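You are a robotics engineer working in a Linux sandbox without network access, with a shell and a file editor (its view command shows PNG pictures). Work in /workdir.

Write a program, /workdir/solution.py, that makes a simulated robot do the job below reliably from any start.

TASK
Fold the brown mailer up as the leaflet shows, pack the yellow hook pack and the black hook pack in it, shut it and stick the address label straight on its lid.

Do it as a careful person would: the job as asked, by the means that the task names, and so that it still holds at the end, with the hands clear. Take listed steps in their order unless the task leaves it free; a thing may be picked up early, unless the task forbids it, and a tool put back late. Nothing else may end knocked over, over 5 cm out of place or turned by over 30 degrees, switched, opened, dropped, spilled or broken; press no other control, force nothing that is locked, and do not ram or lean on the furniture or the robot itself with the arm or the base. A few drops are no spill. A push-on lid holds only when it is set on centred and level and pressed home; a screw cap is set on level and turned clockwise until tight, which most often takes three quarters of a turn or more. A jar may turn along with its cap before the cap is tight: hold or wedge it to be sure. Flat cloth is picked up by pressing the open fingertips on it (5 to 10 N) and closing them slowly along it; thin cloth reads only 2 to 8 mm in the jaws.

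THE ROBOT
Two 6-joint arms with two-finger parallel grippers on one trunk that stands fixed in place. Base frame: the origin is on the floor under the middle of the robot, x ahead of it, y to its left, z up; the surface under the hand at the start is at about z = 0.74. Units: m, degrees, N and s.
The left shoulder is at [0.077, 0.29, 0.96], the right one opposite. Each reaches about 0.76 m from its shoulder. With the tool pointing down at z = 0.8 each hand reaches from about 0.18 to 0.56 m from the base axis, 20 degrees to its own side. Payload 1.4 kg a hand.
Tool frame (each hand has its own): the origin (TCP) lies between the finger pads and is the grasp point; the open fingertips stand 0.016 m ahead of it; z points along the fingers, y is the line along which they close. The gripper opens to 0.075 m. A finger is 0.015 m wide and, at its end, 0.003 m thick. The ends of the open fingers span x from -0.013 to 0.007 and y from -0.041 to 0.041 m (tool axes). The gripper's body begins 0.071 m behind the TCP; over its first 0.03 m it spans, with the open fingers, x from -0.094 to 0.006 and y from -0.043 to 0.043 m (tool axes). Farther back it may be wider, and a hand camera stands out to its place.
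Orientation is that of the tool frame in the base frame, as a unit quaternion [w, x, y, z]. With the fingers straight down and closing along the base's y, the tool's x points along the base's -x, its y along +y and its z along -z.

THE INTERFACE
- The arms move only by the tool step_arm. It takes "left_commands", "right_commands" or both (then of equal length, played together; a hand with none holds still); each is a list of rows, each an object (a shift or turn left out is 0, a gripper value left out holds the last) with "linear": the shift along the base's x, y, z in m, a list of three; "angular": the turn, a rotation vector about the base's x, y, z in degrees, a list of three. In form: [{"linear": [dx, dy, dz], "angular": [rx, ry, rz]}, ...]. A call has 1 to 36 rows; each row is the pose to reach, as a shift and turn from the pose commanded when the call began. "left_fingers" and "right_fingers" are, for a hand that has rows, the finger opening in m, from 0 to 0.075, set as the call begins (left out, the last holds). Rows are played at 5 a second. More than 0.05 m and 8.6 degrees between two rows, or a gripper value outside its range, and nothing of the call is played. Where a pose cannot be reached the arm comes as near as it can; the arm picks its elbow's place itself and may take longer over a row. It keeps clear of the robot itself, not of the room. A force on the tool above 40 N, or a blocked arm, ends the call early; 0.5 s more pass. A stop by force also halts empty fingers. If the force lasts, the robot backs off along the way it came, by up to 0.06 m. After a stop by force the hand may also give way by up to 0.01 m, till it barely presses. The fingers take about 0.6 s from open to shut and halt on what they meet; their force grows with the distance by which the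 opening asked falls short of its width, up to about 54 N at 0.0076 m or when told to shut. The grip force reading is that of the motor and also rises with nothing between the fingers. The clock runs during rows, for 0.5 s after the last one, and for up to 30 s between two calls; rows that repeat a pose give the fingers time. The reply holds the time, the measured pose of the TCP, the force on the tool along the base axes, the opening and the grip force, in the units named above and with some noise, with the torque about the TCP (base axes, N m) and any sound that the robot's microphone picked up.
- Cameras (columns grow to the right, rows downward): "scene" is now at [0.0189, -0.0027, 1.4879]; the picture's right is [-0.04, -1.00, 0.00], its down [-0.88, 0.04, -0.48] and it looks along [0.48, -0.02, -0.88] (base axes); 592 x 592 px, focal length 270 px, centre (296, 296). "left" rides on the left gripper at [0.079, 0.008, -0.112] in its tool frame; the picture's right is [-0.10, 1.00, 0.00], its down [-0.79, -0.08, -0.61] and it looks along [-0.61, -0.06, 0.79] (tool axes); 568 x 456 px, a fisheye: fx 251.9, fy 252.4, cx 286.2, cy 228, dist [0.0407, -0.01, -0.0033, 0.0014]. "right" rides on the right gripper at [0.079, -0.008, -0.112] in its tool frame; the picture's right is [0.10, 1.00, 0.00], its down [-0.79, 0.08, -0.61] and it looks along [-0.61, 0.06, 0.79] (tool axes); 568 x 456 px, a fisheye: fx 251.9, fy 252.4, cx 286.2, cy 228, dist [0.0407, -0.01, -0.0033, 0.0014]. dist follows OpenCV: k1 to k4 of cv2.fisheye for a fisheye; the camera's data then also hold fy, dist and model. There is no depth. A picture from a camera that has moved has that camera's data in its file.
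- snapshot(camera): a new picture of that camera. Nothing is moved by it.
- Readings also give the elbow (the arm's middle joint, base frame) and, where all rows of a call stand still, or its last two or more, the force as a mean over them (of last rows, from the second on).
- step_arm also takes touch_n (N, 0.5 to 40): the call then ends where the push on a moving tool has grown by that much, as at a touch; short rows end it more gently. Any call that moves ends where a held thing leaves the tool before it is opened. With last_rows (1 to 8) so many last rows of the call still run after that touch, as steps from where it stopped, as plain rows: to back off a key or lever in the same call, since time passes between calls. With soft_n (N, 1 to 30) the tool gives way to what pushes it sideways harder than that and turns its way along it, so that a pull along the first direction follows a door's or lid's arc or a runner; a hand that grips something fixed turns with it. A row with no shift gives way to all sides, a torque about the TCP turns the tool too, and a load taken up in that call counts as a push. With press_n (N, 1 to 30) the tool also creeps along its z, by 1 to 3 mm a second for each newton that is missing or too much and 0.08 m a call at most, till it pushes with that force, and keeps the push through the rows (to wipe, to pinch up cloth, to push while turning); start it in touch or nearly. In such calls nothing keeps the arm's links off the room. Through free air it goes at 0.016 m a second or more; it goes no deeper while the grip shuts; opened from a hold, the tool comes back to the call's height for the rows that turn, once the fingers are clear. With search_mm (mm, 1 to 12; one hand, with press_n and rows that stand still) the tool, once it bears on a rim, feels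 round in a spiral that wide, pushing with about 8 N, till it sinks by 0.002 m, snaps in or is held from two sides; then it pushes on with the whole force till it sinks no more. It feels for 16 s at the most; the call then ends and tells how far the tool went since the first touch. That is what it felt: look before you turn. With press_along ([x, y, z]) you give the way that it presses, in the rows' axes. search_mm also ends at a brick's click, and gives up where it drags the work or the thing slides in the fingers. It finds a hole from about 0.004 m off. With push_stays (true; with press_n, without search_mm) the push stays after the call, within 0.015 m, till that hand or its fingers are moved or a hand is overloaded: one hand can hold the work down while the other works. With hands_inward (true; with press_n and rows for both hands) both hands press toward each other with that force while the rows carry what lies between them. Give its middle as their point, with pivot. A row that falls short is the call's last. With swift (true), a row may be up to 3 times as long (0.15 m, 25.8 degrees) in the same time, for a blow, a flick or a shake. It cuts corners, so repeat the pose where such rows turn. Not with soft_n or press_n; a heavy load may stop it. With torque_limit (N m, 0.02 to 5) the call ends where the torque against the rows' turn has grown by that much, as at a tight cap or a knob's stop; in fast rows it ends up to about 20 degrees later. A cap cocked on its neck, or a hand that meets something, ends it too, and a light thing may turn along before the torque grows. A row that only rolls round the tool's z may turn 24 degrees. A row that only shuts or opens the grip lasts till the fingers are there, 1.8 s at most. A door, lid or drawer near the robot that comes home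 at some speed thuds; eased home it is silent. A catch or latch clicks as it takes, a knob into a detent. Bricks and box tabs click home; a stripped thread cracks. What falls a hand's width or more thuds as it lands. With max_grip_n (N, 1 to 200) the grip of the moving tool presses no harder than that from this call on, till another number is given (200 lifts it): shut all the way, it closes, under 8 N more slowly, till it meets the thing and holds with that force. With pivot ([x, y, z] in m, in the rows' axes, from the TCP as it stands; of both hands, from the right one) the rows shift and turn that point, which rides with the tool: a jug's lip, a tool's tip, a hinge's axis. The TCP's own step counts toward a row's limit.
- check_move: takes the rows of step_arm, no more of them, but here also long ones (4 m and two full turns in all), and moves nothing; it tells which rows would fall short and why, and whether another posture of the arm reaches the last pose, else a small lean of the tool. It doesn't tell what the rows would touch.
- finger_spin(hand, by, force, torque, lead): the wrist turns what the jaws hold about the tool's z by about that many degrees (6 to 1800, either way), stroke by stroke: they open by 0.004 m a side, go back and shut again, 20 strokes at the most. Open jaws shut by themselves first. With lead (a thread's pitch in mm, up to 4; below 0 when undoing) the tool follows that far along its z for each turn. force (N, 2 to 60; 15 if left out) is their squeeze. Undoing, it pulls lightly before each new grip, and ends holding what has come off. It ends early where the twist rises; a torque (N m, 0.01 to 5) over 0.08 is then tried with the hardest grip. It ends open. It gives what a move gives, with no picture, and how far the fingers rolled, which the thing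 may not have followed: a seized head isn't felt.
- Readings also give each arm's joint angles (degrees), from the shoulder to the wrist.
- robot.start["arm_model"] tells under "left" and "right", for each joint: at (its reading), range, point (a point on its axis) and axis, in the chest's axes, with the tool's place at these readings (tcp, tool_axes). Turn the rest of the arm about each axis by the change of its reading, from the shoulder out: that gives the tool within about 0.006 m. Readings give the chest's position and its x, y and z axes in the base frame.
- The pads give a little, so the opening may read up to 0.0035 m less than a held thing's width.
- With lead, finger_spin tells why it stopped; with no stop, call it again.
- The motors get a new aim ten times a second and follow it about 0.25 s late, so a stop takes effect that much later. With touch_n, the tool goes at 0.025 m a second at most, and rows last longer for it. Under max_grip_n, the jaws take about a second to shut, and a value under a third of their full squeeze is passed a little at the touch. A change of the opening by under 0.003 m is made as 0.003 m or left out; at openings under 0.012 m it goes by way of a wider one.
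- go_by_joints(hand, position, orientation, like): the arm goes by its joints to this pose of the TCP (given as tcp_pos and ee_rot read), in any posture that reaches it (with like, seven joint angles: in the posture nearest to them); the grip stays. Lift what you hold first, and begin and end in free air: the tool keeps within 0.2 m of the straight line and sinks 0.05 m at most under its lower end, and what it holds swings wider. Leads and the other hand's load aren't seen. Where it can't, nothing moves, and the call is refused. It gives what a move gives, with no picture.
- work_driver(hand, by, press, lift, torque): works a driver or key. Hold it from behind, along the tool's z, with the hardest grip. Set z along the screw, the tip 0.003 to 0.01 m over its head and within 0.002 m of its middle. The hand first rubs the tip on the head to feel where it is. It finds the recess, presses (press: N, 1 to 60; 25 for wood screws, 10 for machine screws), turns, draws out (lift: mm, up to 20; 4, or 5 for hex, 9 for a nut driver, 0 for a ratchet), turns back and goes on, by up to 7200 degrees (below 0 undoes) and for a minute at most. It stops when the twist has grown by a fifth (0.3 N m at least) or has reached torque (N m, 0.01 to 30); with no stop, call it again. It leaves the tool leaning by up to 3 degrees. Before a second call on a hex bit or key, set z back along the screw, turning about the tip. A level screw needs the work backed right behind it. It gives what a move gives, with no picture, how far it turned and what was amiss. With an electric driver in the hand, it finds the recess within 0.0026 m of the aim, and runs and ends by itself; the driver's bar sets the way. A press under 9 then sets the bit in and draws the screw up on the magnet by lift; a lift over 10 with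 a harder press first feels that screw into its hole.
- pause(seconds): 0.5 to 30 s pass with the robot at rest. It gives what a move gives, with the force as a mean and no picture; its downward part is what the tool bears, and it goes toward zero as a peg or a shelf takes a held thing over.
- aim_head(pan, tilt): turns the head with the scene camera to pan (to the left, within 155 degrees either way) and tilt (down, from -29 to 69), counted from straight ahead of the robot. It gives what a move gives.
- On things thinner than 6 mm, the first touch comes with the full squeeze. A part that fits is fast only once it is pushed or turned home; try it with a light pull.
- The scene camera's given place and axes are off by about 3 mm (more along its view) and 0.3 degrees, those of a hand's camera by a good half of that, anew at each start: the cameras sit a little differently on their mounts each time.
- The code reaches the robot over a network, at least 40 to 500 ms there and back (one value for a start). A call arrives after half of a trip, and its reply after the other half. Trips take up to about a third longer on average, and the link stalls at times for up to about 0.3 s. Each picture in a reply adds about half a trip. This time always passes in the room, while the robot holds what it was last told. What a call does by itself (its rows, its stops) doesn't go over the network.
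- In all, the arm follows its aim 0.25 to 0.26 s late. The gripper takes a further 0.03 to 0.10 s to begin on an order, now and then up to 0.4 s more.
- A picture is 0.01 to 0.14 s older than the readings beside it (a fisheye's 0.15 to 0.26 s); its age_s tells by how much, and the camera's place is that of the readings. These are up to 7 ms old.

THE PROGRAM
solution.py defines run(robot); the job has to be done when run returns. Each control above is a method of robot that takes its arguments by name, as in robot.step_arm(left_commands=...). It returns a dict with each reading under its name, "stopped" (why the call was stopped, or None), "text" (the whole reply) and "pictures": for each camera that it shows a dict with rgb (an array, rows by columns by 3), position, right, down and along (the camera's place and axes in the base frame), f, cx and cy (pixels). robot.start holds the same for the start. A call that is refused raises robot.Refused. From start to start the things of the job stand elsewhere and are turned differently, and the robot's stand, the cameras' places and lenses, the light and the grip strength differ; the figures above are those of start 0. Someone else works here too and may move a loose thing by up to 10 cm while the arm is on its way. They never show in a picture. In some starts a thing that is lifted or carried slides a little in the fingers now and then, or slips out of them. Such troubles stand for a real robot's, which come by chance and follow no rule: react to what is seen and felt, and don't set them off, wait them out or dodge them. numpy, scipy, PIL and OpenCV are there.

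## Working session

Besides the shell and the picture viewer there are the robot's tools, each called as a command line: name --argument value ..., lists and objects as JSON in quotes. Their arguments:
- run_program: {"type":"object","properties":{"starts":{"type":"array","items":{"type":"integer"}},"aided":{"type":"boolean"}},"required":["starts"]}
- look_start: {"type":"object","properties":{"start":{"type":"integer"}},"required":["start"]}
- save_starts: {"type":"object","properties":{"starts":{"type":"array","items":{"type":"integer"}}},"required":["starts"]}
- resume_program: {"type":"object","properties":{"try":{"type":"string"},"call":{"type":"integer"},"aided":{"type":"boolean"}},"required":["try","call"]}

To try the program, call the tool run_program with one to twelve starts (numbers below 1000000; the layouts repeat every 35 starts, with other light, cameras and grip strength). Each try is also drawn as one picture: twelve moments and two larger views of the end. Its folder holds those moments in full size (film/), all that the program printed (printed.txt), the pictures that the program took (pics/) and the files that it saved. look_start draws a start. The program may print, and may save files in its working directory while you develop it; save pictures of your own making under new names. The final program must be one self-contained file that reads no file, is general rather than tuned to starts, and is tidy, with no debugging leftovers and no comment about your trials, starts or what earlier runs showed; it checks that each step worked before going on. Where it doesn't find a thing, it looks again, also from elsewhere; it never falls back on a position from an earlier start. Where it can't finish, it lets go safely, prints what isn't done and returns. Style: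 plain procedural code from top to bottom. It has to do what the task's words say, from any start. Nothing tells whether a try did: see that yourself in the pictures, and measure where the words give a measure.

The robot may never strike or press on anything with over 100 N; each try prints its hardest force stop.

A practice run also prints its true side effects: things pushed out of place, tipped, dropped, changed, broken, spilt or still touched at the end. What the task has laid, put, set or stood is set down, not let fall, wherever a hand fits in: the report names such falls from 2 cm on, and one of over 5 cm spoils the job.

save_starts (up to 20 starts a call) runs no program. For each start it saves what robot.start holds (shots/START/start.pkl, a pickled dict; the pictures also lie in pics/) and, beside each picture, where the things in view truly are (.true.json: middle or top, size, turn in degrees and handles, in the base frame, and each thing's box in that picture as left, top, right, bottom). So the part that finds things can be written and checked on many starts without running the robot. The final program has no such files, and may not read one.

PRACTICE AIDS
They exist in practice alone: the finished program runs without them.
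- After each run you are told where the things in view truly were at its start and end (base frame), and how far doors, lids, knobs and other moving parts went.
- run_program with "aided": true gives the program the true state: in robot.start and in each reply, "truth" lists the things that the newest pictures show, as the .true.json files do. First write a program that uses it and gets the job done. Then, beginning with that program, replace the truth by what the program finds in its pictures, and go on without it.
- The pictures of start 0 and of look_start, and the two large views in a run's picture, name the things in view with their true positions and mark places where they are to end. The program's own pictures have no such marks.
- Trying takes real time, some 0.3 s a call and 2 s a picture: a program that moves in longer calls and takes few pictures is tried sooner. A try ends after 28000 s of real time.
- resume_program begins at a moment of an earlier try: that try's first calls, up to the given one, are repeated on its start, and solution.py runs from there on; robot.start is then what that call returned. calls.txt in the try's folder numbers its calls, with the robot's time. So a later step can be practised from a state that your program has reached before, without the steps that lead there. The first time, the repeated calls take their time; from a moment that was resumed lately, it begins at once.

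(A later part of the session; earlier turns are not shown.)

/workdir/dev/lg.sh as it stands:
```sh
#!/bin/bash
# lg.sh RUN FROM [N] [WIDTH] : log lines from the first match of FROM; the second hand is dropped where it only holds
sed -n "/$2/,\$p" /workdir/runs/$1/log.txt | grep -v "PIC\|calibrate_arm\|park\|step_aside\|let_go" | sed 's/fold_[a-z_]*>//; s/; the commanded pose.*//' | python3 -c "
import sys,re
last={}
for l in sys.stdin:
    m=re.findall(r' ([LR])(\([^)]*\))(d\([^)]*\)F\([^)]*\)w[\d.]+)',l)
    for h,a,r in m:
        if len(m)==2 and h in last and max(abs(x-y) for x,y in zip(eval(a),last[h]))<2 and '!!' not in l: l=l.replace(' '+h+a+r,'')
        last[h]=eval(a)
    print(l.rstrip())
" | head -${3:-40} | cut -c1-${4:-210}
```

run_program --starts '[1,3,4,9,19,26,27,31]' --aided true

```text
start 1: the program ran to its end; ended at 457 s after 239 calls; force stops 0; side effects: sample box on the floor; picture: runs/099_start1/film.png
truly, at the start (base frame, m): brown mailer middle [0.445, 0.027, 0.741], turned -107.0 degrees; hook pack middle [0.612, 0.18, 0.749], turned -153.0 degrees; brown mailer inside top [0.448, 0.026, 0.743], turned -107.0 degrees; hook pack middle [0.561, 0.351, 0.749], turned -29.0 degrees; address label middle [0.652, -0.274, 0.815], turned -115.0 degrees; brown mailer right front ear middle [0.331, -0.054, 0.741], turned to -0.0 degrees (shut 90.0, open 0.0); brown mailer right inner wall middle [0.391, -0.151, 0.741], turned to 0.0 degrees (shut 90.0, open 0.0); brown mailer right wall top middle [0.4, -0.119, 0.741], turned to 0.0 degrees (shut 90.0, open 0.0); brown mailer right outer wall middle [0.41, -0.087, 0.741], turned to -0.0 degrees (shut 90.0, open 0.0); brown mailer left front ear middle [0.394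, 0.157, 0.741], turned to -0.0 degrees (shut 90.0, open 0.0); brown mailer front wall middle [0.362, 0.052, 0.741], turned to 0.0 degrees (shut 90.0, open 0.0); brown mailer right back ear middle [0.495, -0.103, 0.741], turned to 0.0 degrees (shut 90.0, open 0.0); brown mailer left outer wall middle [0.479, 0.141, 0.741], turned to -0.0 degrees (shut 90.0, open 0.0); brown mailer left wall top middle [0.489, 0.173, 0.741], turned to 0.0 degrees (shut 90.0, open 0.0); brown mailer left inner wall middle [0.499, 0.205, 0.741], turned to 0.0 degrees (shut 90.0, open 0.0); brown mailer back wall middle [0.528, 0.002, 0.741], turned to -0.0 degrees (shut 90.0, open 0.0)
truly, at the end (base frame, m): brown mailer middle [0.15, 0.208, 0.058], turned -26.0 degrees; hook pack middle [0.612, 0.18, 0.749], turned -153.0 degrees; brown mailer inside top [0.151, 0.209, 0.054], turned -26.0 degrees; hook pack middle [0.561, 0.351, 0.749], turned -29.0 degrees; address label middle [0.652, -0.274, 0.815], turned -115.0 degrees; door lever middle [0.189, 0.464, 1.021], turned to -0.0 degrees (shut 0.0, open 40.0)
truly, parts that move: brown mailer right front ear turns from 90 (shut) to 0 (open) degrees: -0 at the start, -0 to 47.5 on the way, 24.4 at the end; brown mailer right inner wall turns from 90 (shut) to 0 (open) degrees: 0 at the start, 0 to 0.5 on the way, 0.1 at the end; brown mailer right wall top turns from 90 (shut) to 0 (open) degrees: 0 at the start, -0.3 to 2.9 on the way, 1.2 at the end; brown mailer right outer wall turns from 90 (shut) to 0 (open) degrees: -0 at the start, -0.1 to 4.8 on the way, 0.4 at the end; brown mailer left front ear turns from 90 (shut) to 0 (open) degrees: -0 at the start, -0 to 172 on the way, 84.7 at the end; brown mailer front wall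 turns from 90 (shut) to 0 (open) degrees: 0 at the start, 0 to 95.7 on the way, 61.8 at the end; brown mailer right back ear turns from 90 (shut) to 0 (open) degrees: 0 at the start, -17.7 to 0.4 on the way, -5.6 at the end; brown mailer left outer wall turns from 90 (shut) to 0 (open) degrees: -0 at the start, -0.5 to 90.5 on the way, 72.7 at the end
[191] fold_side_left F=62 B=76 lfe=85 lbe=87 lo=73 lt=40 li=64 lw=11 rw=1
Setback: the tabs of the left side wall did not click home.
Setback: the mailer was not found again.
[214] fold_side_left 
Setback: a move was cut short: the pose is out of reach.
While clearing the right hand: a move was cut short: the pose is out of reach.
While clearing the right hand: a move was cut short: the pose is out of reach.
While clearing the right hand: a move was cut short: the pose is out of reach.
Setback: the mailer was not found again.
Giving up. Not done: fold the left side, fold the right side, press the sides home, pack the yellow hook pack, pack the black hook pack, fold the left wing, fold the right wing, fold the tuck flap, shut the lid, stick the label on.
calls 239 t=457

start 3: the program ran to its end; ended at 451 s after 222 calls; force stops 0; side effects: none; picture: runs/099_start3/film.png
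truly, at the start (base frame, m): brown mailer middle [0.372, 0.139, 0.741], turned -87.0 degrees; hook pack middle [0.673, 0.357, 0.749], turned -72.0 degrees; brown mailer inside top [0.376, 0.14, 0.743], turned -87.0 degrees; hook pack middle [0.563, 0.449, 0.749], turned 26.0 degrees; address label middle [0.433, -0.264, 0.815], turned -69.0 degrees; brown mailer left wall top middle [0.365, 0.292, 0.741], turned to 0.0 degrees (shut 90.0, open 0.0); brown mailer right front ear middle [0.291, 0.026, 0.741], turned to -0.0 degrees (shut 90.0, open 0.0); brown mailer left inner wall middle [0.363, 0.325, 0.741], turned to 0.0 degrees (shut 90.0, open 0.0); brown mailer left outer wall middle [0.366, 0.258, 0.741], turned to -0.0 degrees (shut 90.0, open 0.0); brown mailer left front ear middle [0.281, 0.245, 0.741], turned to -0.0 degrees (shut 90.0, open 0.0); brown mailer right wall top middle [0.379, -0.013, 0.741], turned to 0.0 degrees (shut 90.0, open 0.0); brown mailer right inner wall middle [0.381, -0.047, 0.741], turned to 0.0 degrees (shut 90.0, open 0.0); brown mailer right outer wall middle [0.377, 0.02, 0.741], turned to -0.0 degrees (shut 90.0, open 0.0); brown mailer left back ear middle [0.452, 0.253, 0.741], turned to 0.0 degrees (shut 90.0, open 0.0); brown mailer front wall middle [0.285, 0.135, 0.741], turned to -0.0 degrees (shut 90.0, open 0.0); brown mailer right back ear middle [0.463, 0.034, 0.741], turned to 0.0 degrees (shut 90.0, open 0.0)
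truly, at the end (base frame, m): brown mailer middle [0.396, 0.14, 0.741], turned -85.0 degrees; hook pack middle [0.673, 0.357, 0.749], turned -72.0 degrees; brown mailer inside top [0.4, 0.14, 0.743], turned -85.0 degrees; hook pack middle [0.563, 0.449, 0.749], turned 26.0 degrees; address label middle [0.433, -0.264, 0.815], turned -69.0 degrees; brown mailer right front ear middle [0.334, 0.026, 0.768], turned to 24.5 degrees (shut 90.0, open 0.0); brown mailer front wall middle [0.316, 0.132, 0.761], turned to 39.9 degrees (shut 90.0, open 0.0); brown mailer right outer wall middle [0.407, 0.021, 0.742], turned to 0.4 degrees (shut 90.0, open 0.0); brown mailer right wall top middle [0.41, -0.013, 0.742], turned to 0.8 degrees (shut 90.0, open 0.0); brown mailer right back ear middle [0.47, 0.036, 0.77], turned to -3.8 degrees (shut 90.0, open 0.0); brown mailer right inner wall middle [0.413, -0.046, 0.743], turned to 0.5 degrees (shut 90.0, open 0.0); brown mailer back wall middle [0.458, 0.145, 0.772], turned to 78.2 degrees (shut 90.0, open 0.0); brown mailer left front ear middle [0.325, 0.221, 0.779], turned to 83.5 degrees (shut 90.0, open 0.0); brown mailer right lid wing middle [0.484, 0.048, 0.856], turned to 1.4 degrees (shut 90.0, open 0.0); brown mailer lid middle [0.475, 0.147, 0.855], turned to 0.5 degrees (shut 90.0, open 0.0); brown mailer left inner wall middle [0.387, 0.238, 0.808], turned to 62.4 degrees (shut 90.0, open 0.0)
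truly, parts that move: brown mailer left wall top turns from 90 (shut) to 0 (open) degrees: 0 at the start, 0 to 81.4 on the way, 42.4 at the end; brown mailer right front ear turns from 90 (shut) to 0 (open) degrees: -0 at the start, -0 to 48.1 on the way, 24.5 at the end; brown mailer left inner wall turns from 90 (shut) to 0 (open) degrees: 0 at the start, 0 to 116.8 on the way, 62.4 at the end; brown mailer left outer wall turns from 90 (shut) to 0 (open) degrees: -0 at the start, -0.7 to 90.4 on the way, 51.3 at the end; brown mailer left front ear turns from 90 (shut) to 0 (open) degrees: -0 at the start, -0 to 167.4 on the way, 83.5 at the end; brown mailer right wall top turns from 90 (shut) to 0 (open) degrees: 0 at the start, -0.3 to 3.7 on the way, 0.8 at the end; brown mailer right inner wall turns from 90 (shut) to 0 (open) degrees: 0 at the start, 0 to 0.5 on the way, 0.5 at the end; brown mailer right outer wall turns from 90 (shut) to 0 (open) degrees: -0 at the start, -0 to 3.9 on the way, 0.4 at the end
[192] fold_side_left lfe=84 lbe=84 rbe=-4 lo=51 lt=42 li=62 rt=1 lw=12 rw=1
Setback: the tabs of the left side wall did not click home.
[207] fold_side_left F=41 B=78 lfe=84 rfe=24 rbe=-4 li=62 rt=1 rw=1
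Setback: the right hand did not catch the card.
[221] fold_side_left F=40 B=78 lfe=84 rfe=24 rbe=-4 li=62 rt=1 rw=1
Failed('the right hand did not catch the card')
calls 222 t=450 F=40 B=78 lfe=84 rfe=24 rbe=-4 li=62 rt=1 rw=1

start 4: the program ran to its end; ended at 725 s after 343 calls; force stops 0; side effects: none; picture: runs/099_start4/film.png
truly, at the start (base frame, m): brown mailer middle [0.382, 0.228, 0.741], turned -59.0 degrees; hook pack middle [0.224, 0.516, 0.749], turned -63.0 degrees; brown mailer inside top [0.386, 0.231, 0.743], turned -59.0 degrees; hook pack middle [0.327, 0.571, 0.749], turned 138.0 degrees; address label middle [0.713, 0.163, 0.815], turned -23.0 degrees; brown mailer right front ear middle [0.365, 0.09, 0.741], turned to -0.0 degrees (shut 90.0, open 0.0); brown mailer front wall middle [0.308, 0.184, 0.741], turned to 0.0 degrees (shut 90.0, open 0.0); brown mailer left inner wall middle [0.287, 0.389, 0.741], turned to 0.0 degrees (shut 90.0, open 0.0); brown mailer left wall top middle [0.304, 0.36, 0.741], turned to 0.0 degrees (shut 90.0, open 0.0); brown mailer right outer wall middle [0.443, 0.126, 0.741], turned to -0.0 degrees (shut 90.0, open 0.0); brown mailer right wall top middle [0.46, 0.097, 0.741], turned to 0.0 degrees (shut 90.0, open 0.0); brown mailer left outer wall middle [0.322, 0.331, 0.741], turned to -0.0 degrees (shut 90.0, open 0.0); brown mailer right inner wall middle [0.477, 0.068, 0.741], turned to 0.0 degrees (shut 90.0, open 0.0); brown mailer left front ear middle [0.253, 0.279, 0.741], turned to -0.0 degrees (shut 90.0, open 0.0); brown mailer left back ear middle [0.4, 0.367, 0.741], turned to 0.0 degrees (shut 90.0, open 0.0); brown mailer right back ear middle [0.512, 0.178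, 0.741], turned to 0.0 degrees (shut 90.0, open 0.0)
truly, at the end (base frame, m): brown mailer middle [0.397, 0.152, 0.741], turned -79.0 degrees; hook pack middle [0.224, 0.516, 0.749], turned -63.0 degrees; brown mailer inside top [0.401, 0.153, 0.743], turned -79.0 degrees; hook pack middle [0.327, 0.571, 0.749], turned 138.0 degrees; address label middle [0.713, 0.163, 0.815], turned -23.0 degrees; door lever middle [-0.195, 0.391, 1.021], turned to -0.0 degrees (shut 0.0, open 40.0)
truly, parts that move: brown mailer right front ear turns from 90 (shut) to 0 (open) degrees: -0 at the start, -0 to 158.7 on the way, 89.5 at the end; brown mailer front wall turns from 90 (shut) to 0 (open) degrees: 0 at the start, 0 to 95.6 on the way, 90.5 at the end; brown mailer left inner wall turns from 90 (shut) to 0 (open) degrees: 0 at the start, 0 to 111 on the way, 86.2 at the end; brown mailer left wall top turns from 90 (shut) to 0 (open) degrees: 0 at the start, 0 to 94.3 on the way, 93.1 at the end; brown mailer right outer wall turns from 90 (shut) to 0 (open) degrees: -0 at the start, -0.7 to 90.4 on the way, 89.6 at the end; brown mailer right wall top turns from 90 (shut) to 0 (open) degrees: 0 at the start, -0.5 to 98.6 on the way, 92.7 at the end; brown mailer left outer wall turns from 90 (shut) to 0 (open) degrees: -0 at the start, -0.8 to 90.5 on the way, 89.6 at the end; brown mailer right inner wall turns from 90 (shut) to 0 (open) degrees: 0 at the start, 0 to 105.8 on the way, 86.6 at the end
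[202] fold_side_left lfe=93 rfe=25 lbe=90 lo=89 lt=65 li=64 rt=1 lw=12 rw=1
Setback: the tabs of the left side wall did not click home.
[308] put_in_pack_yellow 
Setback: a pack is out of reach.
[325] put_in_pack_yellow 
Setback: a pack is out of reach.
[342] put_in_pack_yellow 
Failed('a pack is out of reach')
calls 343 t=722

start 9: the program ran to its end; ended at 553 s after 225 calls; force stops 0; side effects: none; picture: runs/099_start9/film.png
truly, at the start (base frame, m): brown mailer middle [0.455, -0.007, 0.741], turned -69.0 degrees; hook pack middle [0.431, 0.382, 0.749], turned -49.0 degrees; brown mailer inside top [0.459, -0.005, 0.743], turned -69.0 degrees; hook pack middle [0.652, 0.26, 0.749], turned -69.0 degrees; address label middle [0.483, -0.344, 0.815], turned -80.0 degrees; brown mailer front wall middle [0.374, -0.038, 0.741], turned to 0.0 degrees (shut 90.0, open 0.0); brown mailer right front ear middle [0.416, -0.14, 0.741], turned to -0.0 degrees (shut 90.0, open 0.0); brown mailer left inner wall middle [0.387, 0.167, 0.741], turned to 0.0 degrees (shut 90.0, open 0.0); brown mailer left front ear middle [0.335, 0.064, 0.741], turned to -0.0 degrees (shut 90.0, open 0.0); brown mailer left wall top middle [0.399, 0.136, 0.741], turned to 0.0 degrees (shut 90.0, open 0.0); brown mailer left outer wall middle [0.412, 0.104, 0.741], turned to -0.0 degrees (shut 90.0, open 0.0); brown mailer right outer wall middle [0.499, -0.117, 0.741], turned to -0.0 degrees (shut 90.0, open 0.0); brown mailer right wall top middle [0.511, -0.149, 0.741], turned to 0.0 degrees (shut 90.0, open 0.0); brown mailer right inner wall middle [0.523, -0.18, 0.741], turned to 0.0 degrees (shut 90.0, open 0.0); brown mailer left back ear middle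 [0.495, 0.127, 0.741], turned to 0.0 degrees (shut 90.0, open 0.0); brown mailer back wall middle [0.536, 0.025, 0.741], turned to -0.0 degrees (shut 90.0, open 0.0)
truly, at the end (base frame, m): brown mailer middle [0.383, 0.112, 0.741], turned -121.0 degrees; hook pack middle [0.431, 0.382, 0.749], turned -49.0 degrees; brown mailer inside top [0.386, 0.11, 0.743], turned -121.0 degrees; hook pack middle [0.652, 0.26, 0.749], turned -69.0 degrees; address label middle [0.483, -0.344, 0.815], turned -80.0 degrees; brown mailer right front ear middle [0.266, 0.057, 0.768], turned to 24.8 degrees (shut 90.0, open 0.0); brown mailer front wall middle [0.315, 0.153, 0.761], turned to 40.8 degrees (shut 90.0, open 0.0); brown mailer right outer wall middle [0.322, 0.01, 0.742], turned to 0.3 degrees (shut 90.0, open 0.0); brown mailer right wall top middle [0.304, -0.019, 0.742], turned to 0.5 degrees (shut 90.0, open 0.0); brown mailer right inner wall middle [0.287, -0.048, 0.742], turned to 0.3 degrees (shut 90.0, open 0.0); brown mailer right back ear middle [0.384, -0.016, 0.769], turned to -5.5 degrees (shut 90.0, open 0.0); brown mailer back wall middle [0.439, 0.079, 0.771], turned to 73.9 degrees (shut 90.0, open 0.0); brown mailer left front ear middle [0.374, 0.219, 0.779], turned to 83.5 degrees (shut 90.0, open 0.0); brown mailer right lid wing middle [0.407, -0.018, 0.854], turned to 1.3 degrees (shut 90.0, open 0.0); brown mailer left inner wall middle [0.433, 0.197, 0.808], turned to 62.1 degrees (shut 90.0, open 0.0); brown mailer lid middle [0.458, 0.067, 0.853], turned to 0.4 degrees (shut 90.0, open 0.0)
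truly, parts that move: brown mailer front wall turns from 90 (shut) to 0 (open) degrees: 0 at the start, 0 to 95.6 on the way, 40.8 at the end; brown mailer right front ear turns from 90 (shut) to 0 (open) degrees: -0 at the start, -0 to 48.2 on the way, 24.8 at the end; brown mailer left inner wall turns from 90 (shut) to 0 (open) degrees: 0 at the start, 0 to 110.8 on the way, 62.1 at the end; brown mailer left front ear turns from 90 (shut) to 0 (open) degrees: -0 at the start, -0 to 172 on the way, 83.5 at the end; brown mailer left wall top turns from 90 (shut) to 0 (open) degrees: 0 at the start, 0 to 89.3 on the way, 42.9 at the end; brown mailer left outer wall turns from 90 (shut) to 0 (open) degrees: -0 at the start, -0.1 to 90.5 on the way, 51.7 at the end; brown mailer right outer wall turns from 90 (shut) to 0 (open) degrees: -0 at the start, -0.2 to 4.6 on the way, 0.3 at the end; brown mailer right wall top turns from 90 (shut) to 0 (open) degrees: 0 at the start, -0.3 to 4.4 on the way, 0.5 at the end
[195] fold_side_left F=52 B=76 Lid=1 lfe=84 lbe=86 lo=52 lt=43 li=62 lw=12 rw=1
Setback: the tabs of the left side wall did not click home.
[210] fold_side_left F=43 B=75 lfe=84 rfe=25 rbe=-6 li=62 rw=1
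Setback: the right hand did not catch the card.
[224] fold_side_left F=41 B=74 lfe=84 rfe=25 rbe=-6 li=62 rw=1
Failed('the right hand did not catch the card')
calls 225 t=552 F=41 B=74 lfe=84 rfe=25 rbe=-6 li=62 rw=1

start 19: the program ran to its end; ended at 379 s after 174 calls; force stops 0; side effects: sample label is still touched; sample box right inner is still touched; sample label feed is still touched; picture: runs/099_start19/film.png
truly, at the start (base frame, m): brown mailer middle [0.53, 0.067, 0.741], turned 42.0 degrees; hook pack middle [0.52, 0.397, 0.749], turned -172.0 degrees; brown mailer inside top [0.528, 0.07, 0.743], turned 42.0 degrees; hook pack middle [0.66, 0.462, 0.749], turned 56.0 degrees; address label middle [0.5, -0.232, 0.815], turned -91.0 degrees; brown mailer tuck flap middle [0.361, 0.257, 0.741], turned to -0.0 degrees (shut 90.0, open 0.0); brown mailer left inner wall middle [0.392, -0.057, 0.741], turned to 0.0 degrees (shut 90.0, open 0.0); brown mailer lid middle [0.415, 0.196, 0.741], turned to -0.0 degrees (shut 90.0, open 0.0); brown mailer left wall top middle [0.416, -0.035, 0.741], turned to 0.0 degrees (shut 90.0, open 0.0); door lever middle [0.239, 0.514, 1.021], turned to -0.0 degrees (shut 0.0, open 40.0); brown mailer left lid wing middle [0.341, 0.13, 0.741], turned to 0.0 degrees (shut 90.0, open 0.0); brown mailer left back ear middle [0.391, 0.058, 0.741], turned to 0.0 degrees (shut 90.0, open 0.0); brown mailer right lid wing middle [0.489, 0.263, 0.741], turned to 0.0 degrees (shut 90.0, open 0.0); brown mailer left outer wall middle [0.442, -0.012, 0.741], turned to -0.0 degrees (shut 90.0, open 0.0); brown mailer back wall middle [0.472, 0.132, 0.741], turned to -0.0 degrees (shut 90.0,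 open 0.0); brown mailer left front ear middle [0.506, -0.07, 0.741], turned to -0.0 degrees (shut 90.0, open 0.0)
truly, at the end (base frame, m): brown mailer middle [0.451, 0.06, 0.742], turned -86.0 degrees; hook pack middle [0.523, 0.402, 0.749], turned -176.0 degrees; brown mailer inside top [0.455, 0.06, 0.743], turned -86.0 degrees; hook pack middle [0.66, 0.462, 0.749], turned 56.0 degrees; address label middle [0.471, -0.232, 0.781], turned -84.0 degrees; brown mailer right inner wall middle [0.464, -0.126, 0.741], turned to 0.3 degrees (shut 90.0, open 0.0); brown mailer right wall top middle [0.462, -0.092, 0.741], turned to -0.2 degrees (shut 90.0, open 0.0); brown mailer right outer wall middle [0.459, -0.059, 0.741], turned to -0.0 degrees (shut 90.0, open 0.0); brown mailer right front ear middle [0.392, -0.052, 0.771], turned to 25.0 degrees (shut 90.0, open 0.0); brown mailer right back ear middle [0.538, -0.044, 0.759], turned to 0.2 degrees (shut 90.0, open 0.0); label feeder middle [0.54, -0.233, 0.777], turned -90.0 degrees; brown mailer right lid wing middle [0.607, -0.029, 0.812], turned to 1.1 degrees (shut 90.0, open 0.0); brown mailer front wall middle [0.376, 0.055, 0.765], turned to 50.0 degrees (shut 90.0, open 0.0); brown mailer back wall middle [0.532, 0.066, 0.76], turned to 37.4 degrees (shut 90.0, open 0.0); brown mailer lid middle [0.6, 0.07, 0.812], turned to -0.3 degrees (shut 90.0, open 0.0); door lever middle [0.239, 0.514, 1.021], turned to -0.0 degrees (shut 0.0, open 40.0)
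truly, parts that move: brown mailer tuck flap turns from 90 (shut) to 0 (open) degrees: -0 at the start, -0 to 1.7 on the way, 1.3 at the end; brown mailer left inner wall turns from 90 (shut) to 0 (open) degrees: 0 at the start, 0 to 0 on the way, 0 at the end; brown mailer lid turns from 90 (shut) to 0 (open) degrees: -0 at the start, -5.4 to 10.3 on the way, -0.3 at the end; brown mailer left wall top turns from 90 (shut) to 0 (open) degrees: 0 at the start, 0 to 0.1 on the way, 0.1 at the end; door lever turns from 0 (shut) to 40 (open) degrees: -0 at the start, -0 to -0 on the way, -0 at the end; brown mailer left lid wing turns from 90 (shut) to 0 (open) degrees: 0 at the start, 0 to 27.8 on the way, 13.2 at the end; brown mailer left back ear turns from 90 (shut) to 0 (open) degrees: 0 at the start, 0 to 0.3 on the way, 0.3 at the end; brown mailer right lid wing turns from 90 (shut) to 0 (open) degrees: 0 at the start, 0 to 1.1 on the way, 1.1 at the end
[134] fold_back_wall rfe=25 rw=1
Setback: a move was cut short: stopped in row 8 (right hand): the arm was blocked (hand on something outside); the commanded pose is now the measured one.
[159] fold_back_wall rfe=25
Setback: a move was cut short: stopped in row 8 (right hand): the arm was blocked (hand on something outside); the commanded pose is now the measured one.
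[173] fold_back_wall F=50 B=37 rfe=25 rw=1
Failed('the left arm cannot reach its pose')
calls 174 t=378 F=50 B=37 rfe=25 rw=1

start 26: the program ran to its end; ended at 126 s after 64 calls; force stops 0; side effects: sample box right side is still touched; sample box left side is still touched; picture: runs/099_start26/film.png
truly, at the start (base frame, m): brown mailer middle [0.315, 0.178, 0.741], turned -107.0 degrees; hook pack middle [0.556, 0.42, 0.749], turned 167.0 degrees; brown mailer inside top [0.319, 0.177, 0.743], turned -107.0 degrees; hook pack middle [0.528, 0.318, 0.749], turned -173.0 degrees; address label middle [0.538, -0.2, 0.815], turned -118.0 degrees; brown mailer right inner wall middle [0.261, 0.0, 0.741], turned to 0.0 degrees (shut 90.0, open 0.0); brown mailer right wall top middle [0.271, 0.032, 0.741], turned to 0.0 degrees (shut 90.0, open 0.0); brown mailer right outer wall middle [0.28, 0.064, 0.741], turned to -0.0 degrees (shut 90.0, open 0.0); brown mailer right back ear middle [0.365, 0.048, 0.741], turned to 0.0 degrees (shut 90.0, open 0.0); brown mailer right front ear middle [0.201, 0.098, 0.741], turned to -0.0 degrees (shut 90.0, open 0.0); brown mailer right lid wing middle [0.452, 0.032, 0.741], turned to 0.0 degrees (shut 90.0, open 0.0); brown mailer back wall middle [0.398, 0.152, 0.741], turned to -0.0 degrees (shut 90.0, open 0.0); brown mailer left front ear middle [0.265, 0.308, 0.741], turned to -0.0 degrees (shut 90.0, open 0.0); brown mailer front wall middle [0.232, 0.203, 0.741], turned to 0.0 degrees (shut 90.0, open 0.0); brown mailer left outer wall middle [0.35, 0.292, 0.741], turned to -0.0 degrees (shut 90.0, open 0.0); brown mailer left wall top middle [0.359, 0.324, 0.741], turned to 0.0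 degrees (shut 90.0, open 0.0)
truly, at the end (base frame, m): brown mailer middle [0.322, 0.133, 0.741], turned -92.0 degrees; hook pack middle [0.556, 0.42, 0.749], turned 167.0 degrees; brown mailer inside top [0.326, 0.132, 0.743], turned -92.0 degrees; hook pack middle [0.528, 0.318, 0.749], turned -173.0 degrees; address label middle [0.538, -0.2, 0.815], turned -118.0 degrees; brown mailer left outer wall middle [0.327, 0.251, 0.741], turned to -0.0 degrees (shut 90.0, open 0.0); brown mailer right outer wall middle [0.317, 0.014, 0.741], turned to -0.0 degrees (shut 90.0, open 0.0); brown mailer right wall top middle [0.315, -0.02, 0.741], turned to 0.2 degrees (shut 90.0, open 0.0); brown mailer left wall top middle [0.329, 0.285, 0.741], turned to 0.2 degrees (shut 90.0, open 0.0); brown mailer right inner wall middle [0.314, -0.053, 0.742], turned to -0.0 degrees (shut 90.0, open 0.0); brown mailer left inner wall middle [0.33, 0.318, 0.742], turned to -0.0 degrees (shut 90.0, open 0.0); brown mailer right back ear middle [0.403, 0.019, 0.742], turned to 0.0 degrees (shut 90.0, open 0.0); brown mailer left front ear middle [0.241, 0.246, 0.742], turned to 0.0 degrees (shut 90.0, open 0.0); brown mailer left back ear middle [0.412, 0.239, 0.742], turned to 0.0 degrees (shut 90.0, open 0.0); brown mailer right front ear middle [0.232, 0.026, 0.742], turned to 0.0 degrees (shut 90.0, open 0.0); brown mailer front wall middle [0.235, 0.136, 0.742], turned to 0.0 degrees (shut 90.0, open 0.0)
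truly, parts that move: brown mailer right inner wall turns from 90 (shut) to 0 (open) degrees: 0 at the start, 0 to 0 on the way, -0 at the end; brown mailer right wall top turns from 90 (shut) to 0 (open) degrees: 0 at the start, 0 to 0.2 on the way, 0.2 at the end; brown mailer right outer wall turns from 90 (shut) to 0 (open) degrees: -0 at the start, -0 to -0 on the way, -0 at the end; brown mailer right back ear turns from 90 (shut) to 0 (open) degrees: 0 at the start, 0 to 0 on the way, 0 at the end; brown mailer right front ear turns from 90 (shut) to 0 (open) degrees: -0 at the start, -0 to -0 on the way, 0 at the end; brown mailer right lid wing turns from 90 (shut) to 0 (open) degrees: 0 at the start, 0 to 0 on the way, 0 at the end; brown mailer back wall turns from 90 (shut) to 0 (open) degrees: -0 at the start, -0 to -0 on the way, 0 at the end; brown mailer left front ear turns from 90 (shut) to 0 (open) degrees: -0 at the start, -0 to -0 on the way, 0 at the end
[27] fold_front_wall 
Setback: a move was cut short: the pose is out of reach.
[45] fold_front_wall 
Setback: a move was cut short: the pose is out of reach.
[63] fold_front_wall 
Failed('a move was cut short: the pose is out of reach')
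calls 64 t=125

start 27: the program ran to its end; ended at 194 s after 89 calls; force stops 0; side effects: sample box is still touched; picture: runs/099_start27/film.png
truly, at the start (base frame, m): brown mailer middle [0.408, 0.392, 0.741], turned -106.0 degrees; hook pack middle [0.184, 0.468, 0.749], turned 26.0 degrees; brown mailer inside top [0.411, 0.391, 0.743], turned -106.0 degrees; hook pack middle [0.119, 0.631, 0.749], turned -55.0 degrees; address label middle [0.719, 0.129, 0.815], turned -11.0 degrees; brown mailer right front ear middle [0.295, 0.311, 0.741], turned to -0.0 degrees (shut 90.0, open 0.0); brown mailer front wall middle [0.324, 0.417, 0.741], turned to 0.0 degrees (shut 90.0, open 0.0); brown mailer right outer wall middle [0.374, 0.278, 0.741], turned to -0.0 degrees (shut 90.0, open 0.0); brown mailer right wall top middle [0.365, 0.246, 0.741], turned to 0.0 degrees (shut 90.0, open 0.0); brown mailer right inner wall middle [0.355, 0.214, 0.741], turned to 0.0 degrees (shut 90.0, open 0.0); brown mailer left front ear middle [0.356, 0.522, 0.741], turned to -0.0 degrees (shut 90.0, open 0.0); brown mailer right back ear middle [0.459, 0.263, 0.741], turned to 0.0 degrees (shut 90.0, open 0.0); brown mailer back wall middle [0.491, 0.368, 0.741], turned to -0.0 degrees (shut 90.0, open 0.0); brown mailer left outer wall middle [0.441, 0.507, 0.741], turned to -0.0 degrees (shut 90.0, open 0.0); brown mailer left wall top middle [0.451, 0.539, 0.741], turned to 0.0 degrees (shut 90.0, open 0.0); brown mailer left back ear middle [0.521, 0.474, 0.741], turned to 0.0 degrees (shut 90.0, open 0.0)
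truly, at the end (base frame, m): brown mailer middle [0.392, 0.333, 0.741], turned -95.0 degrees; hook pack middle [0.184, 0.468, 0.749], turned 26.0 degrees; brown mailer inside top [0.396, 0.332, 0.743], turned -95.0 degrees; hook pack middle [0.119, 0.631, 0.749], turned -55.0 degrees; address label middle [0.719, 0.129, 0.815], turned -11.0 degrees; brown mailer front wall middle [0.305, 0.34, 0.742], turned to 0.0 degrees (shut 90.0, open 0.0); brown mailer left outer wall middle [0.402, 0.451, 0.742], turned to 0.0 degrees (shut 90.0, open 0.0); brown mailer back wall middle [0.478, 0.325, 0.741], turned to -0.0 degrees (shut 90.0, open 0.0); brown mailer left front ear middle [0.316, 0.45, 0.742], turned to 0.0 degrees (shut 90.0, open 0.0); brown mailer left wall top middle [0.405, 0.485, 0.742], turned to 0.1 degrees (shut 90.0, open 0.0); brown mailer left back ear middle [0.486, 0.435, 0.742], turned to 0.0 degrees (shut 90.0, open 0.0); brown mailer right outer wall middle [0.382, 0.214, 0.742], turned to 0.0 degrees (shut 90.0, open 0.0); brown mailer right front ear middle [0.297, 0.23, 0.742], turned to 0.0 degrees (shut 90.0, open 0.0); brown mailer left inner wall middle [0.407, 0.518, 0.742], turned to 0.0 degrees (shut 90.0, open 0.0); brown mailer right back ear middle [0.468, 0.216, 0.742], turned to 0.0 degrees (shut 90.0, open 0.0); brown mailer right wall top middle [0.379, 0.18, 0.742], turned to 0.2 degrees (shut 90.0, open 0.0)
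truly, parts that move: brown mailer right front ear turns from 90 (shut) to 0 (open) degrees: -0 at the start, -0 to -0 on the way, 0 at the end; brown mailer front wall turns from 90 (shut) to 0 (open) degrees: 0 at the start, 0 to 0 on the way, 0 at the end; brown mailer right outer wall turns from 90 (shut) to 0 (open) degrees: -0 at the start, -0 to -0 on the way, 0 at the end; brown mailer right wall top turns from 90 (shut) to 0 (open) degrees: 0 at the start, 0 to 0.2 on the way, 0.2 at the end; brown mailer right inner wall turns from 90 (shut) to 0 (open) degrees: 0 at the start, 0 to 0 on the way, 0 at the end; brown mailer left front ear turns from 90 (shut) to 0 (open) degrees: -0 at the start, -0 to -0 on the way, 0 at the end; brown mailer right back ear turns from 90 (shut) to 0 (open) degrees: 0 at the start, 0 to 0 on the way, 0 at the end; brown mailer back wall turns from 90 (shut) to 0 (open) degrees: -0 at the start, -0 to -0 on the way, -0 at the end
[54] fold_front_wall 
Setback: the right arm cannot reach its pose.
[71] fold_front_wall 
Setback: the right arm cannot reach its pose.
[88] fold_front_wall 
Failed('the right arm cannot reach its pose')
calls 89 t=193

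start 31: the program ran to its end; ended at 276 s after 128 calls; force stops 0; side effects: none; picture: runs/099_start31/film.png
truly, at the start (base frame, m): brown mailer middle [0.286, 0.006, 0.741], turned -82.0 degrees; hook pack middle [0.355, 0.332, 0.749], turned 17.0 degrees; brown mailer inside top [0.29, 0.006, 0.743], turned -82.0 degrees; hook pack middle [0.572, 0.168, 0.749], turned 81.0 degrees; address label middle [0.501, -0.338, 0.815], turned -86.0 degrees; brown mailer right outer wall middle [0.303, -0.112, 0.741], turned to -0.0 degrees (shut 90.0, open 0.0); brown mailer right wall top middle [0.308, -0.146, 0.741], turned to 0.0 degrees (shut 90.0, open 0.0); brown mailer right back ear middle [0.386, -0.091, 0.741], turned to 0.0 degrees (shut 90.0, open 0.0); brown mailer left back ear middle [0.355, 0.127, 0.741], turned to 0.0 degrees (shut 90.0, open 0.0); brown mailer left inner wall middle [0.259, 0.19, 0.741], turned to 0.0 degrees (shut 90.0, open 0.0); brown mailer right inner wall middle [0.313, -0.178, 0.741], turned to 0.0 degrees (shut 90.0, open 0.0); brown mailer left wall top middle [0.264, 0.157, 0.741], turned to 0.0 degrees (shut 90.0, open 0.0); brown mailer right front ear middle [0.217, -0.115, 0.741], turned to -0.0 degrees (shut 90.0, open 0.0); brown mailer left outer wall middle [0.269, 0.124, 0.741], turned to -0.0 degrees (shut 90.0, open 0.0); brown mailer back wall middle [0.372, 0.018, 0.741], turned to -0.0 degrees (shut 90.0, open 0.0); brown mailer left lid wing middle [0.443, 0.129, 0.741], turned to 0.0 degrees (shut 90.0, open 0.0)
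truly, at the end (base frame, m): brown mailer middle [0.332, -0.009, 0.741], turned -100.0 degrees; hook pack middle [0.355, 0.332, 0.749], turned 17.0 degrees; brown mailer inside top [0.336, -0.01, 0.743], turned -100.0 degrees; hook pack middle [0.572, 0.168, 0.749], turned 81.0 degrees; address label middle [0.501, -0.338, 0.815], turned -86.0 degrees; brown mailer right front ear middle [0.248, -0.104, 0.771], turned to 24.4 degrees (shut 90.0, open 0.0); brown mailer front wall middle [0.257, 0.004, 0.765], turned to 50.8 degrees (shut 90.0, open 0.0); brown mailer right outer wall middle [0.312, -0.127, 0.742], turned to 0.7 degrees (shut 90.0, open 0.0); brown mailer right wall top middle [0.306, -0.16, 0.742], turned to 0.1 degrees (shut 90.0, open 0.0); brown mailer right inner wall middle [0.3, -0.193, 0.743], turned to -0.0 degrees (shut 90.0, open 0.0); brown mailer right back ear middle [0.39, -0.131, 0.761], turned to 0.1 degrees (shut 90.0, open 0.0); brown mailer back wall middle [0.41, -0.023, 0.762], turned to 41.0 degrees (shut 90.0, open 0.0); brown mailer left front ear middle [0.277, 0.112, 0.764], turned to 0.0 degrees (shut 90.0, open 0.0); brown mailer right lid wing middle [0.457, -0.132, 0.819], turned to 1.3 degrees (shut 90.0, open 0.0); brown mailer left outer wall middle [0.352, 0.108, 0.742], turned to 0.7 degrees (shut 90.0, open 0.0); brown mailer lid middle [0.474, -0.034, 0.818], turned to 0.1 degrees (shut 90.0, open 0.0)
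truly, parts that move: brown mailer right outer wall turns from 90 (shut) to 0 (open) degrees: -0 at the start, -0 to 1.9 on the way, 0.7 at the end; brown mailer right wall top turns from 90 (shut) to 0 (open) degrees: 0 at the start, 0 to 0.1 on the way, 0.1 at the end; brown mailer right back ear turns from 90 (shut) to 0 (open) degrees: 0 at the start, 0 to 0.1 on the way, 0.1 at the end; brown mailer left back ear turns from 90 (shut) to 0 (open) degrees: 0 at the start, 0 to 0.2 on the way, 0.2 at the end; brown mailer left inner wall turns from 90 (shut) to 0 (open) degrees: 0 at the start, 0 to 0 on the way, -0 at the end; brown mailer right inner wall turns from 90 (shut) to 0 (open) degrees: 0 at the start, 0 to 0 on the way, -0 at the end; brown mailer left wall top turns from 90 (shut) to 0 (open) degrees: 0 at the start, 0 to 0.1 on the way, 0.1 at the end; brown mailer right front ear turns from 90 (shut) to 0 (open) degrees: -0 at the start, -0 to 48.4 on the way, 24.4 at the end
[99] fold_back_wall F=51 rfe=24 lo=1 ro=1 lw=12
Setback: a move was cut short: stopped in row 9 (right hand): the arm was blocked (arm near the robot's body); the commanded pose is now the measured one.
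[113] fold_back_wall F=51 B=41 rfe=24 lo=1 ro=1 rw=1
Setback: a move was cut short: the pose is out of reach.
[127] fold_back_wall F=51 B=41 rfe=24 lo=1 ro=1 rw=1
Failed('a move was cut short: the pose is out of reach')
calls 128 t=276 F=51 B=41 rfe=24 lo=1 ro=1 rw=1
```

```bash
cd /workdir; for s in 3 1; do dev/lg.sh 099_start$s "===== fold_side_left" 42 190 | grep -v "^time\|^left_\|^right_" | sed -n '1p;12,42p'; done
```

```text
===== fold_side_left t=257 rfe=25 lbe=-4 rbe=-4 lw=9 rw=1
134 fold_back_ear L(14,69,101)d(-1,1,-0)F(-2,-1,-4)w0.0 | lbe=84 box-3,-3,+0
135 hop L(-75,122,44)d(-1,1,-2)F(0,-1,2)w0.0 |  box-3,-3,+0
136 bend L(-44,47,45)d(-5,1,-1)F(2,0,-1)w0.0 | lfe=167 box-3,-3,+0
137 fold_front_ear L(-10,100,90)d(-0,1,-1)F(3,-1,-1)w0.0 | lfe=89 box-3,-3,+0
138 right_back_wall>go L(104,150,71)d(-0,0,-0)F(-8,-3,2)w0.0 |  box-3,-3,+0
139 right_back_wall>push_lid L(49,58,81)d(11,6,0)F(8,3,-1)w0.0 | F=92 B=92 lw=13 box+0,-10,-2 t5
140 right_back_wall>leave_lid L(89,150,79)d(-0,1,-0)F(-5,-3,2)w0.0 | F=88 B=81 box+0,-10,-2
141 get_under_side>hop L(-30,235,27)d(-1,-0,-1)F(-0,0,4)w0.0 |  box+0,-10,-2
142 get_under_side R(-59,-49,42)d(1,-2,3)F(2,1,3)w2.5 | rt=4 box-1,-10,-1 t8
143 get_under_side L(-30,190,7)d(0,5,-2)F(-2,4,2)w0.0 |  box+1,-11,-1 t7
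144 get_under_side R(-57,-42,34)d(6,-0,4)F(-4,-2,12)w2.5 | F=90 lo=10 lt=8 li=7 rt=1 box+3,-8,-1
   track 0.79 box-2,-4,-1 at [421.2 109.9] 7
146 roll_side L(-20,148,90)d(-2,2,-3)F(-4,-1,2)w0.0 R(-62,-38,34)d(6,-0,4)F(-3,-3,12)w2.5 | lo=48 box-2,-4,-1
147 roll_side L(-8,70,56)d(1,-0,2)F(3,3,2)w60.1 | lbe=95 lo=90 lt=67 li=16 box-2,-4,-1
148 roll_side L(5,74,44)d(3,-5,7)F(1,-1,4)w46.2 | lbe=92 lo=88 lt=74 li=37 box-2,-4,-1
149 roll_side L(16,74,31)d(1,0,0)F(-1,1,6)w26.2 | lbe=89 lt=66 li=90 box-2,-4,-1
150 roll_side L(36,78,24)d(-4,-2,-2)F(-3,3,3)w26.7 | lt=63 li=97 box-1,-5,-1
151 roll_side L(36,85,24)d(-3,-2,-1)F(1,-2,-0)w12.0 | li=113 box-1,-5,-1
152 roll_side>grip L(36,85,24)d(-3,-1,-1)F(-0,-2,-2)w8.8 | lo=90 li=117 box-1,-5,-1
153 lock_side L(36,85,17)d(2,-8,8)F(-5,1,26)w13.9 | lt=70 li=104 box-1,-5,-1
154 lock_side>grip L(36,85,17)d(2,-8,8)F(-6,2,25)w13.0 |  box-1,-5,-1
155 lock_side | lt=80 li=87 box-1,-5,-1
156 lock_side>grip L(36,85,17)d(3,-11,8)F(-4,0,25)w19.5 |  box-1,-5,-1
157 lock_side | B=83 box-1,-5,-1
158 lock_side>grip L(36,85,17)d(3,-11,8)F(-3,1,26)w19.5 |  box-1,-5,-1
159 lock_side |  box-1,-5,-1
160 lock_side>release R(-62,-38,34)d(4,-3,1)F(-5,-3,0)w2.5 |  box-1,-5,-1
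161 release>grip R(-62,-38,34)d(3,-3,1)F(-2,-1,0)w30.4 | F=83 box-1,-5,-1
162 lock_side>release R(-60,-72,83)d(-0,-1,-1)F(3,1,-1)w30.4 |  box-1,-5,-1
164 lock_side>grip L(36,85,17)d(2,-10,7)F(-5,2,20)w19.5 |  box-1,-5,-1
165 right_back_wall>go R(104,-150,71)d(-1,0,-1)F(-6,0,3)w0.0 |  box-1,-5,-1
===== fold_side_left t=253 rfe=24 lbe=-6 rbe=-6 lw=13 rw=1
132 fold_back_ear L(12,69,99)d(-1,1,-0)F(-0,-1,-4)w0.0 | lbe=86 box-1,+3,-0
133 hop L(-75,122,44)d(-0,-0,-1)F(-0,-1,2)w0.0 |  box-1,+3,-0
134 bend L(-44,47,45)d(-4,1,-2)F(2,1,-2)w0.0 | lfe=172 box-1,+3,-0
135 fold_front_ear L(-10,100,90)d(0,-1,0)F(5,-1,-0)w0.0 | lfe=92 box-1,+3,-0
136 right_back_wall>go L(104,150,71)d(-1,1,-0)F(-11,-2,2)w0.0 |  box-1,+3,-0
137 right_back_wall>push_lid L(49,58,81)d(13,5,1)F(7,1,-1)w0.0 | F=91 B=92 box+2,-2,-3 t4
138 right_back_wall>leave_lid L(89,150,79)d(-0,1,0)F(-1,-1,-1)w0.0 | F=87 B=82 box+1,-2,-2
139 get_under_side>hop L(-30,235,27)d(-0,0,0)F(1,0,2)w0.0 |  box+1,-2,-2
140 get_under_side R(-63,-49,42)d(4,-0,4)F(2,2,2)w2.7 | ro=5 rt=3 box+0,-2,-1 t8
141 get_under_side L(-30,190,7)d(3,9,-3)F(0,4,2)w0.0 |  box+3,-7,-1 t7
142 get_under_side R(-61,-42,34)d(8,-2,5)F(-3,-3,14)w2.7 | F=90 B=80 lo=10 lt=8 li=7 ro=1 box+2,-5,-1
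   track 0.83 box-0,+3,-0 at [423.9 -69.2] -5
144 roll_side L(-20,148,90)d(-1,2,-3)F(-5,-1,1)w0.0 R(-63,-35,34)d(8,-2,5)F(-1,-3,12)w2.7 | lo=51 box-0,+3,-1
145 roll_side L(-8,70,56)d(0,3,2)F(1,2,-0)w60.0 | lbe=91 lo=90 lt=51 li=36 box-0,+3,-1
146 roll_side L(5,74,44)d(-3,-1,3)F(0,-1,4)w46.2 | lbe=93 lt=72 li=45 box+1,+3,-1
147 roll_side L(16,74,31)d(-3,4,-1)F(-3,2,3)w26.2 | lbe=89 li=88 box+1,+3,-1
148 roll_side L(36,78,24)d(-7,2,-2)F(-2,2,2)w26.4 | lt=70 li=92 box+2,+2,-1
149 roll_side L(36,85,24)d(-4,3,-1)F(-0,-0,1)w8.7 R(-63,-35,34)d(11,-1,7)F(0,-1,0)w2.7 | lfe=90 li=111 box+3,+2,-2 !! stopped in row 2 (left hand): the held thing left the tool
150 roll_side |  box+3,+2,-2
151 roll_side>grip L(36,85,24)d(-4,3,-1)F(-3,3,0)w9.1 | B=82 box+3,+2,-2
152 lock_side L(36,85,17)d(1,-6,12)F(-5,4,21)w16.5 | lfe=93 lbe=92 lt=72 li=99 box+3,+2,-2
153 lock_side>grip L(36,85,17)d(1,-6,12)F(-4,4,20)w16.5 |  box+3,+2,-2
154 lock_side |  box+3,+2,-2
155 lock_side>grip L(36,85,17)d(1,-6,12)F(-4,2,22)w16.5 |  box+3,+2,-2
156 lock_side |  box+3,+2,-2
157 lock_side>grip L(36,85,17)d(1,-6,13)F(-4,2,24)w16.5 |  box+3,+2,-2
158 lock_side |  box+3,+2,-2
159 lock_side>release R(-63,-35,34)d(7,-4,3)F(-3,-4,3)w2.7 |  box+3,+2,-2
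160 release>grip R(-63,-35,34)d(5,-2,2)F(-2,-1,2)w29.6 | F=82 box+3,+2,-2
161 lock_side>release R(-62,-69,83)d(-3,-1,-2)F(1,0,-3)w29.6 |  box+3,+2,-2
163 lock_side>grip L(36,85,17)d(1,-5,11)F(-4,1,18)w16.5 |  box+3,+2,-2Exception ignored on flushing sys.stdout:
BrokenPipeError: [Errno 32] Broken pipe
```

```bash
cd /workdir; for s in 3 7 2; do echo == $s; grep -v "PIC\|step_aside" runs/097_start$s/log.txt | sed -n '/roll_side>grip/,/track/p' | head -22 | sed 's/fold_side>//; s/lock_side>//; s/F([^)]*)//g; s/ box.*!!/ !!/; s/ box.*//' | grep "=\|!!\|lock_side" | cut -c1-150; done; dev/lg.sh 099_start3 "^165 " 24 150 | grep "="
```

```text
== 3
153 lock_side L(36,85,17)d(1,-4,8)w8.6 R(-64,-37,33)d(8,0,6)w2.5 | 
158 right_back_wall>go R(104,-150,71)d(2,0,2)w0.0 | F=82
159 right_back_wall>push_lid L(36,85,17)d(1,-6,8)w8.6 R(49,-58,81)d(14,-5,-7)w0.0 | B=90 lw=7
168 right_back_wall>leave_lid L(36,85,17)d(3,-7,8)w8.6 R(89,-150,79)d(0,-0,-0)w0.0 | Lid=1
176 right_back_wall>leave_lid L(36,85,17)d(4,-6,8)w8.6 R(89,-150,79)d(0,-0,-0)w0.0 | lw=9
== 7
149 roll_side>grip L(36,85,24)d(-4,4,-2)w8.8 | B=82 li=112
150 lock_side L(36,85,17)d(-0,1,9)w8.8 R(-59,-39,34)d(5,2,3)w2.5 | 
152 release>grip R(-59,-39,34)d(4,-2,0)w30.6 | F=82
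156 right_back_wall>push_lid L(36,85,17)d(-0,-0,9)w9.0 R(49,-58,81)d(11,-0,2)w0.0 | B=91 Lid=4
157 right_back_wall>leave_lid L(36,85,17)d(0,0,9)w9.0 R(89,-150,79)d(-1,-1,-0)w0.0 | li=110
160 right_front_wall>bend L(36,85,17)d(1,0,9)w9.0 R(-54,-42,52)d(-10,-1,-3)w0.0 | F=84 lt=72
163 right_back_wall>go R(104,-150,71)d(-0,-0,-1)w0.0 | li=108
164 right_back_wall>push_lid L(36,85,17)d(0,-0,9)w9.0 R(49,-58,81)d(11,1,2)w0.0 | Lid=4
172 right_back_wall>push_lid L(36,85,17)d(1,-1,9)w9.1 R(49,-58,81)d(12,1,3)w0.0 | Lid=4 lt=74
173 right_back_wall>leave_lid L(36,85,17)d(2,-0,9)w9.0 R(89,-150,79)d(-1,-0,-1)w0.0 | li=106
== 2
152 lock_side L(36,85,17)d(-3,-1,8)w9.2 R(-62,-38,34)d(9,-1,1)w2.5 | 
153 release R(-62,-38,34)d(7,-3,-0)w2.5 | li=106
154 release>grip R(-62,-38,34)d(1,-3,-1)w30.5 | F=83
158 right_back_wall>push_lid L(36,85,17)d(-3,-2,8)w9.4 R(49,-58,81)d(11,-1,2)w0.0 | B=91 Lid=5 lt=79 li=101
159 right_back_wall>leave_lid L(36,85,17)d(-2,-3,7)w9.4 R(89,-150,79)d(-2,-2,-2)w0.0 | F=86 !! heard: click, click
191 roll_side>grip R(36,-85,24)d(-0,-0,-1)w2.8 | rbe=92
FAILED Failed('the right side wall did not roll over') F=89 B=91 lfe=90 rfe=84 rbe=92 lo=90 lt=79 li=100 rw=-1
196 clear_hands>park L(-68,222,440)d(3,1,-3)w22.5 | rbe=89
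166 right_back_wall>push_lid L(36,85,17)d(2,-11,7)F(-4,2,21)w19.7 R(49,-58,81)d(13,-4,-7)F(10,0,-3)w0.0 | B=91 Lid=3 box-2,-6,-2
167 right_back_wall>leave_lid R(89,-150,79)d(1,-0,-0)F(-1,0,1)w0.0 | B=83 lfe=91 box-2,-6,-2
178 right_back_wall>push_lid R(49,-58,81)d(14,-4,-7)F(8,1,-4)w0.0 | B=91 box-2,-6,-2
179 right_back_wall>leave_lid R(89,-150,79)d(0,-1,-1)F(-7,1,1)w0.0 | B=83 li=90 box-2,-7,-2
184 right_front_wall>bend R(-54,-42,52)d(-14,-1,-4)F(-5,-2,2)w0.0 | li=88 box+0,-6,-2
188 lock_side>release L(36,85,17)d(3,-5,6)F(-4,0,6)w14.7 | lt=72 li=100 box+4,-6,-1
189 release>grip L(36,85,17)d(4,-7,8)F(-0,-1,0)w35.1 | F=81 lt=66 li=90 box+3,-3,-1
190 lock_side>release L(12,85,35)d(-1,0,-1)F(4,-0,-5)w35.1 | Lid=1 lt=62 box-18,+10,+2 t2
FAILED Failed('the tabs of the left side wall did not click home') lfe=84 lbe=84 rbe=-4 lo=51 lt=42 li=62 rt=1 lw=12 rw=1
```

```bash
cd /workdir; for s in 1 3 4 9; do echo == $s; grep -v "PIC\|step_aside" runs/099_start$s/log.txt | grep -B1 -A6 "insist" | tail -8 | head -7 | sed 's/raise_back_wall>//; s/ R([^|]*|/ |/' | cut -c1-150; grep -A9 "===== fold_side_left" runs/099_start$s/log.txt | grep -o "B=[0-9]*\|back [0-9]*/[-0-9]*" | tr '\n' ' '; echo; done
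```

```text
== 1
116 insist L(-15,58,23)d(29,-10,21)F(5,1,8)w0.0 | B=142 lbe=-11 rbe=-11 box-5,+2,+2
117 insist L(-15,58,23)d(30,-11,21)F(6,-0,10)w0.0 | B=145 lbe=-18 rbe=-18 box-5,+2,+2
118 leave_lid L(83,150,81)d(0,1,0)F(-4,-1,1)w0.0 | lbe=-6 rbe=-6 box-17,+2,+6
119 let_go |  box-16,+3,+6
   track 0.93 box-1,+3,-0 front 49/-999 back 82/-999 at [434.7 -39.7] 5
===== fold_side_left t=253 rfe=24 lbe=-6 rbe=-6 lw=13 rw=1
122 pinch>hop |  box-1,+3,-0
B=81 B=77 back 77/77 
== 3
118 insist L(-15,58,23)d(31,-8,18)F(6,-0,5)w0.0 | lbe=-9 rbe=-9 box-5,-9,+2
119 insist L(-15,58,23)d(28,-8,17)F(6,-0,9)w0.0 | B=144 lbe=-16 rbe=-16 box-7,-8,+3
120 leave_lid L(83,150,81)d(-0,0,1)F(-7,-3,2)w0.0 | lbe=-4 rbe=-4 box-17,-8,+6
121 let_go |  box-16,-7,+6
   track 0.91 box-4,-2,+0 front 45/-999 back 86/-999 at [375.5  65.3] 2
===== fold_side_left t=257 rfe=25 lbe=-4 rbe=-4 lw=9 rw=1
124 pinch>hop |  box-4,-2,+0
B=81 B=78 B=73 back 75/73 
== 4
128 insist L(-15,58,23)d(33,-15,21)F(3,-0,11)w0.0 | B=144 lbe=-15 rbe=-15 box+6,-4,+1
129 insist L(-15,58,23)d(33,-15,20)F(6,-1,12)w0.0 | B=147 lbe=-23 rbe=-23 box+6,-4,+1
130 leave_lid L(83,150,81)d(-1,1,-0)F(-7,-2,2)w0.0 | B=83 lbe=-9 rbe=-9 box-47,-7,+17
131 let_go |  box-48,-6,+17
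   track 0.94 box+3,-6,+0 front 49/-999 back 84/-999 at [400.4  76.1] 34
===== fold_side_left t=315 rfe=25 lbe=-9 rbe=-9 lw=12 rw=1
134 pinch>hop |  box+3,-6,+0
B=79 back 78/78 
== 9
121 insist L(-15,58,23)d(31,-10,19)F(6,-2,6)w0.0 | B=142 lbe=-10 rbe=-10 box+1,-6,+3
122 insist L(-15,58,23)d(27,-10,18)F(7,-3,8)w0.0 | B=144 lbe=-17 rbe=-17 box-0,-5,+3
123 leave_lid L(83,150,81)d(-2,-1,0)F(-9,-3,2)w0.0 | lbe=-6 rbe=-6 box-15,-5,+8
124 let_go |  box-15,-5,+8
   track 0.92 box+2,-2,+0 front 49/-999 back 86/-999 at [397.5  20. ] 4
===== fold_side_left t=322 rfe=25 lbe=-6 rbe=-6 lw=13 rw=1
127 pinch>hop |  box+2,-2,+0
B=82 B=78 back 81/78 
```

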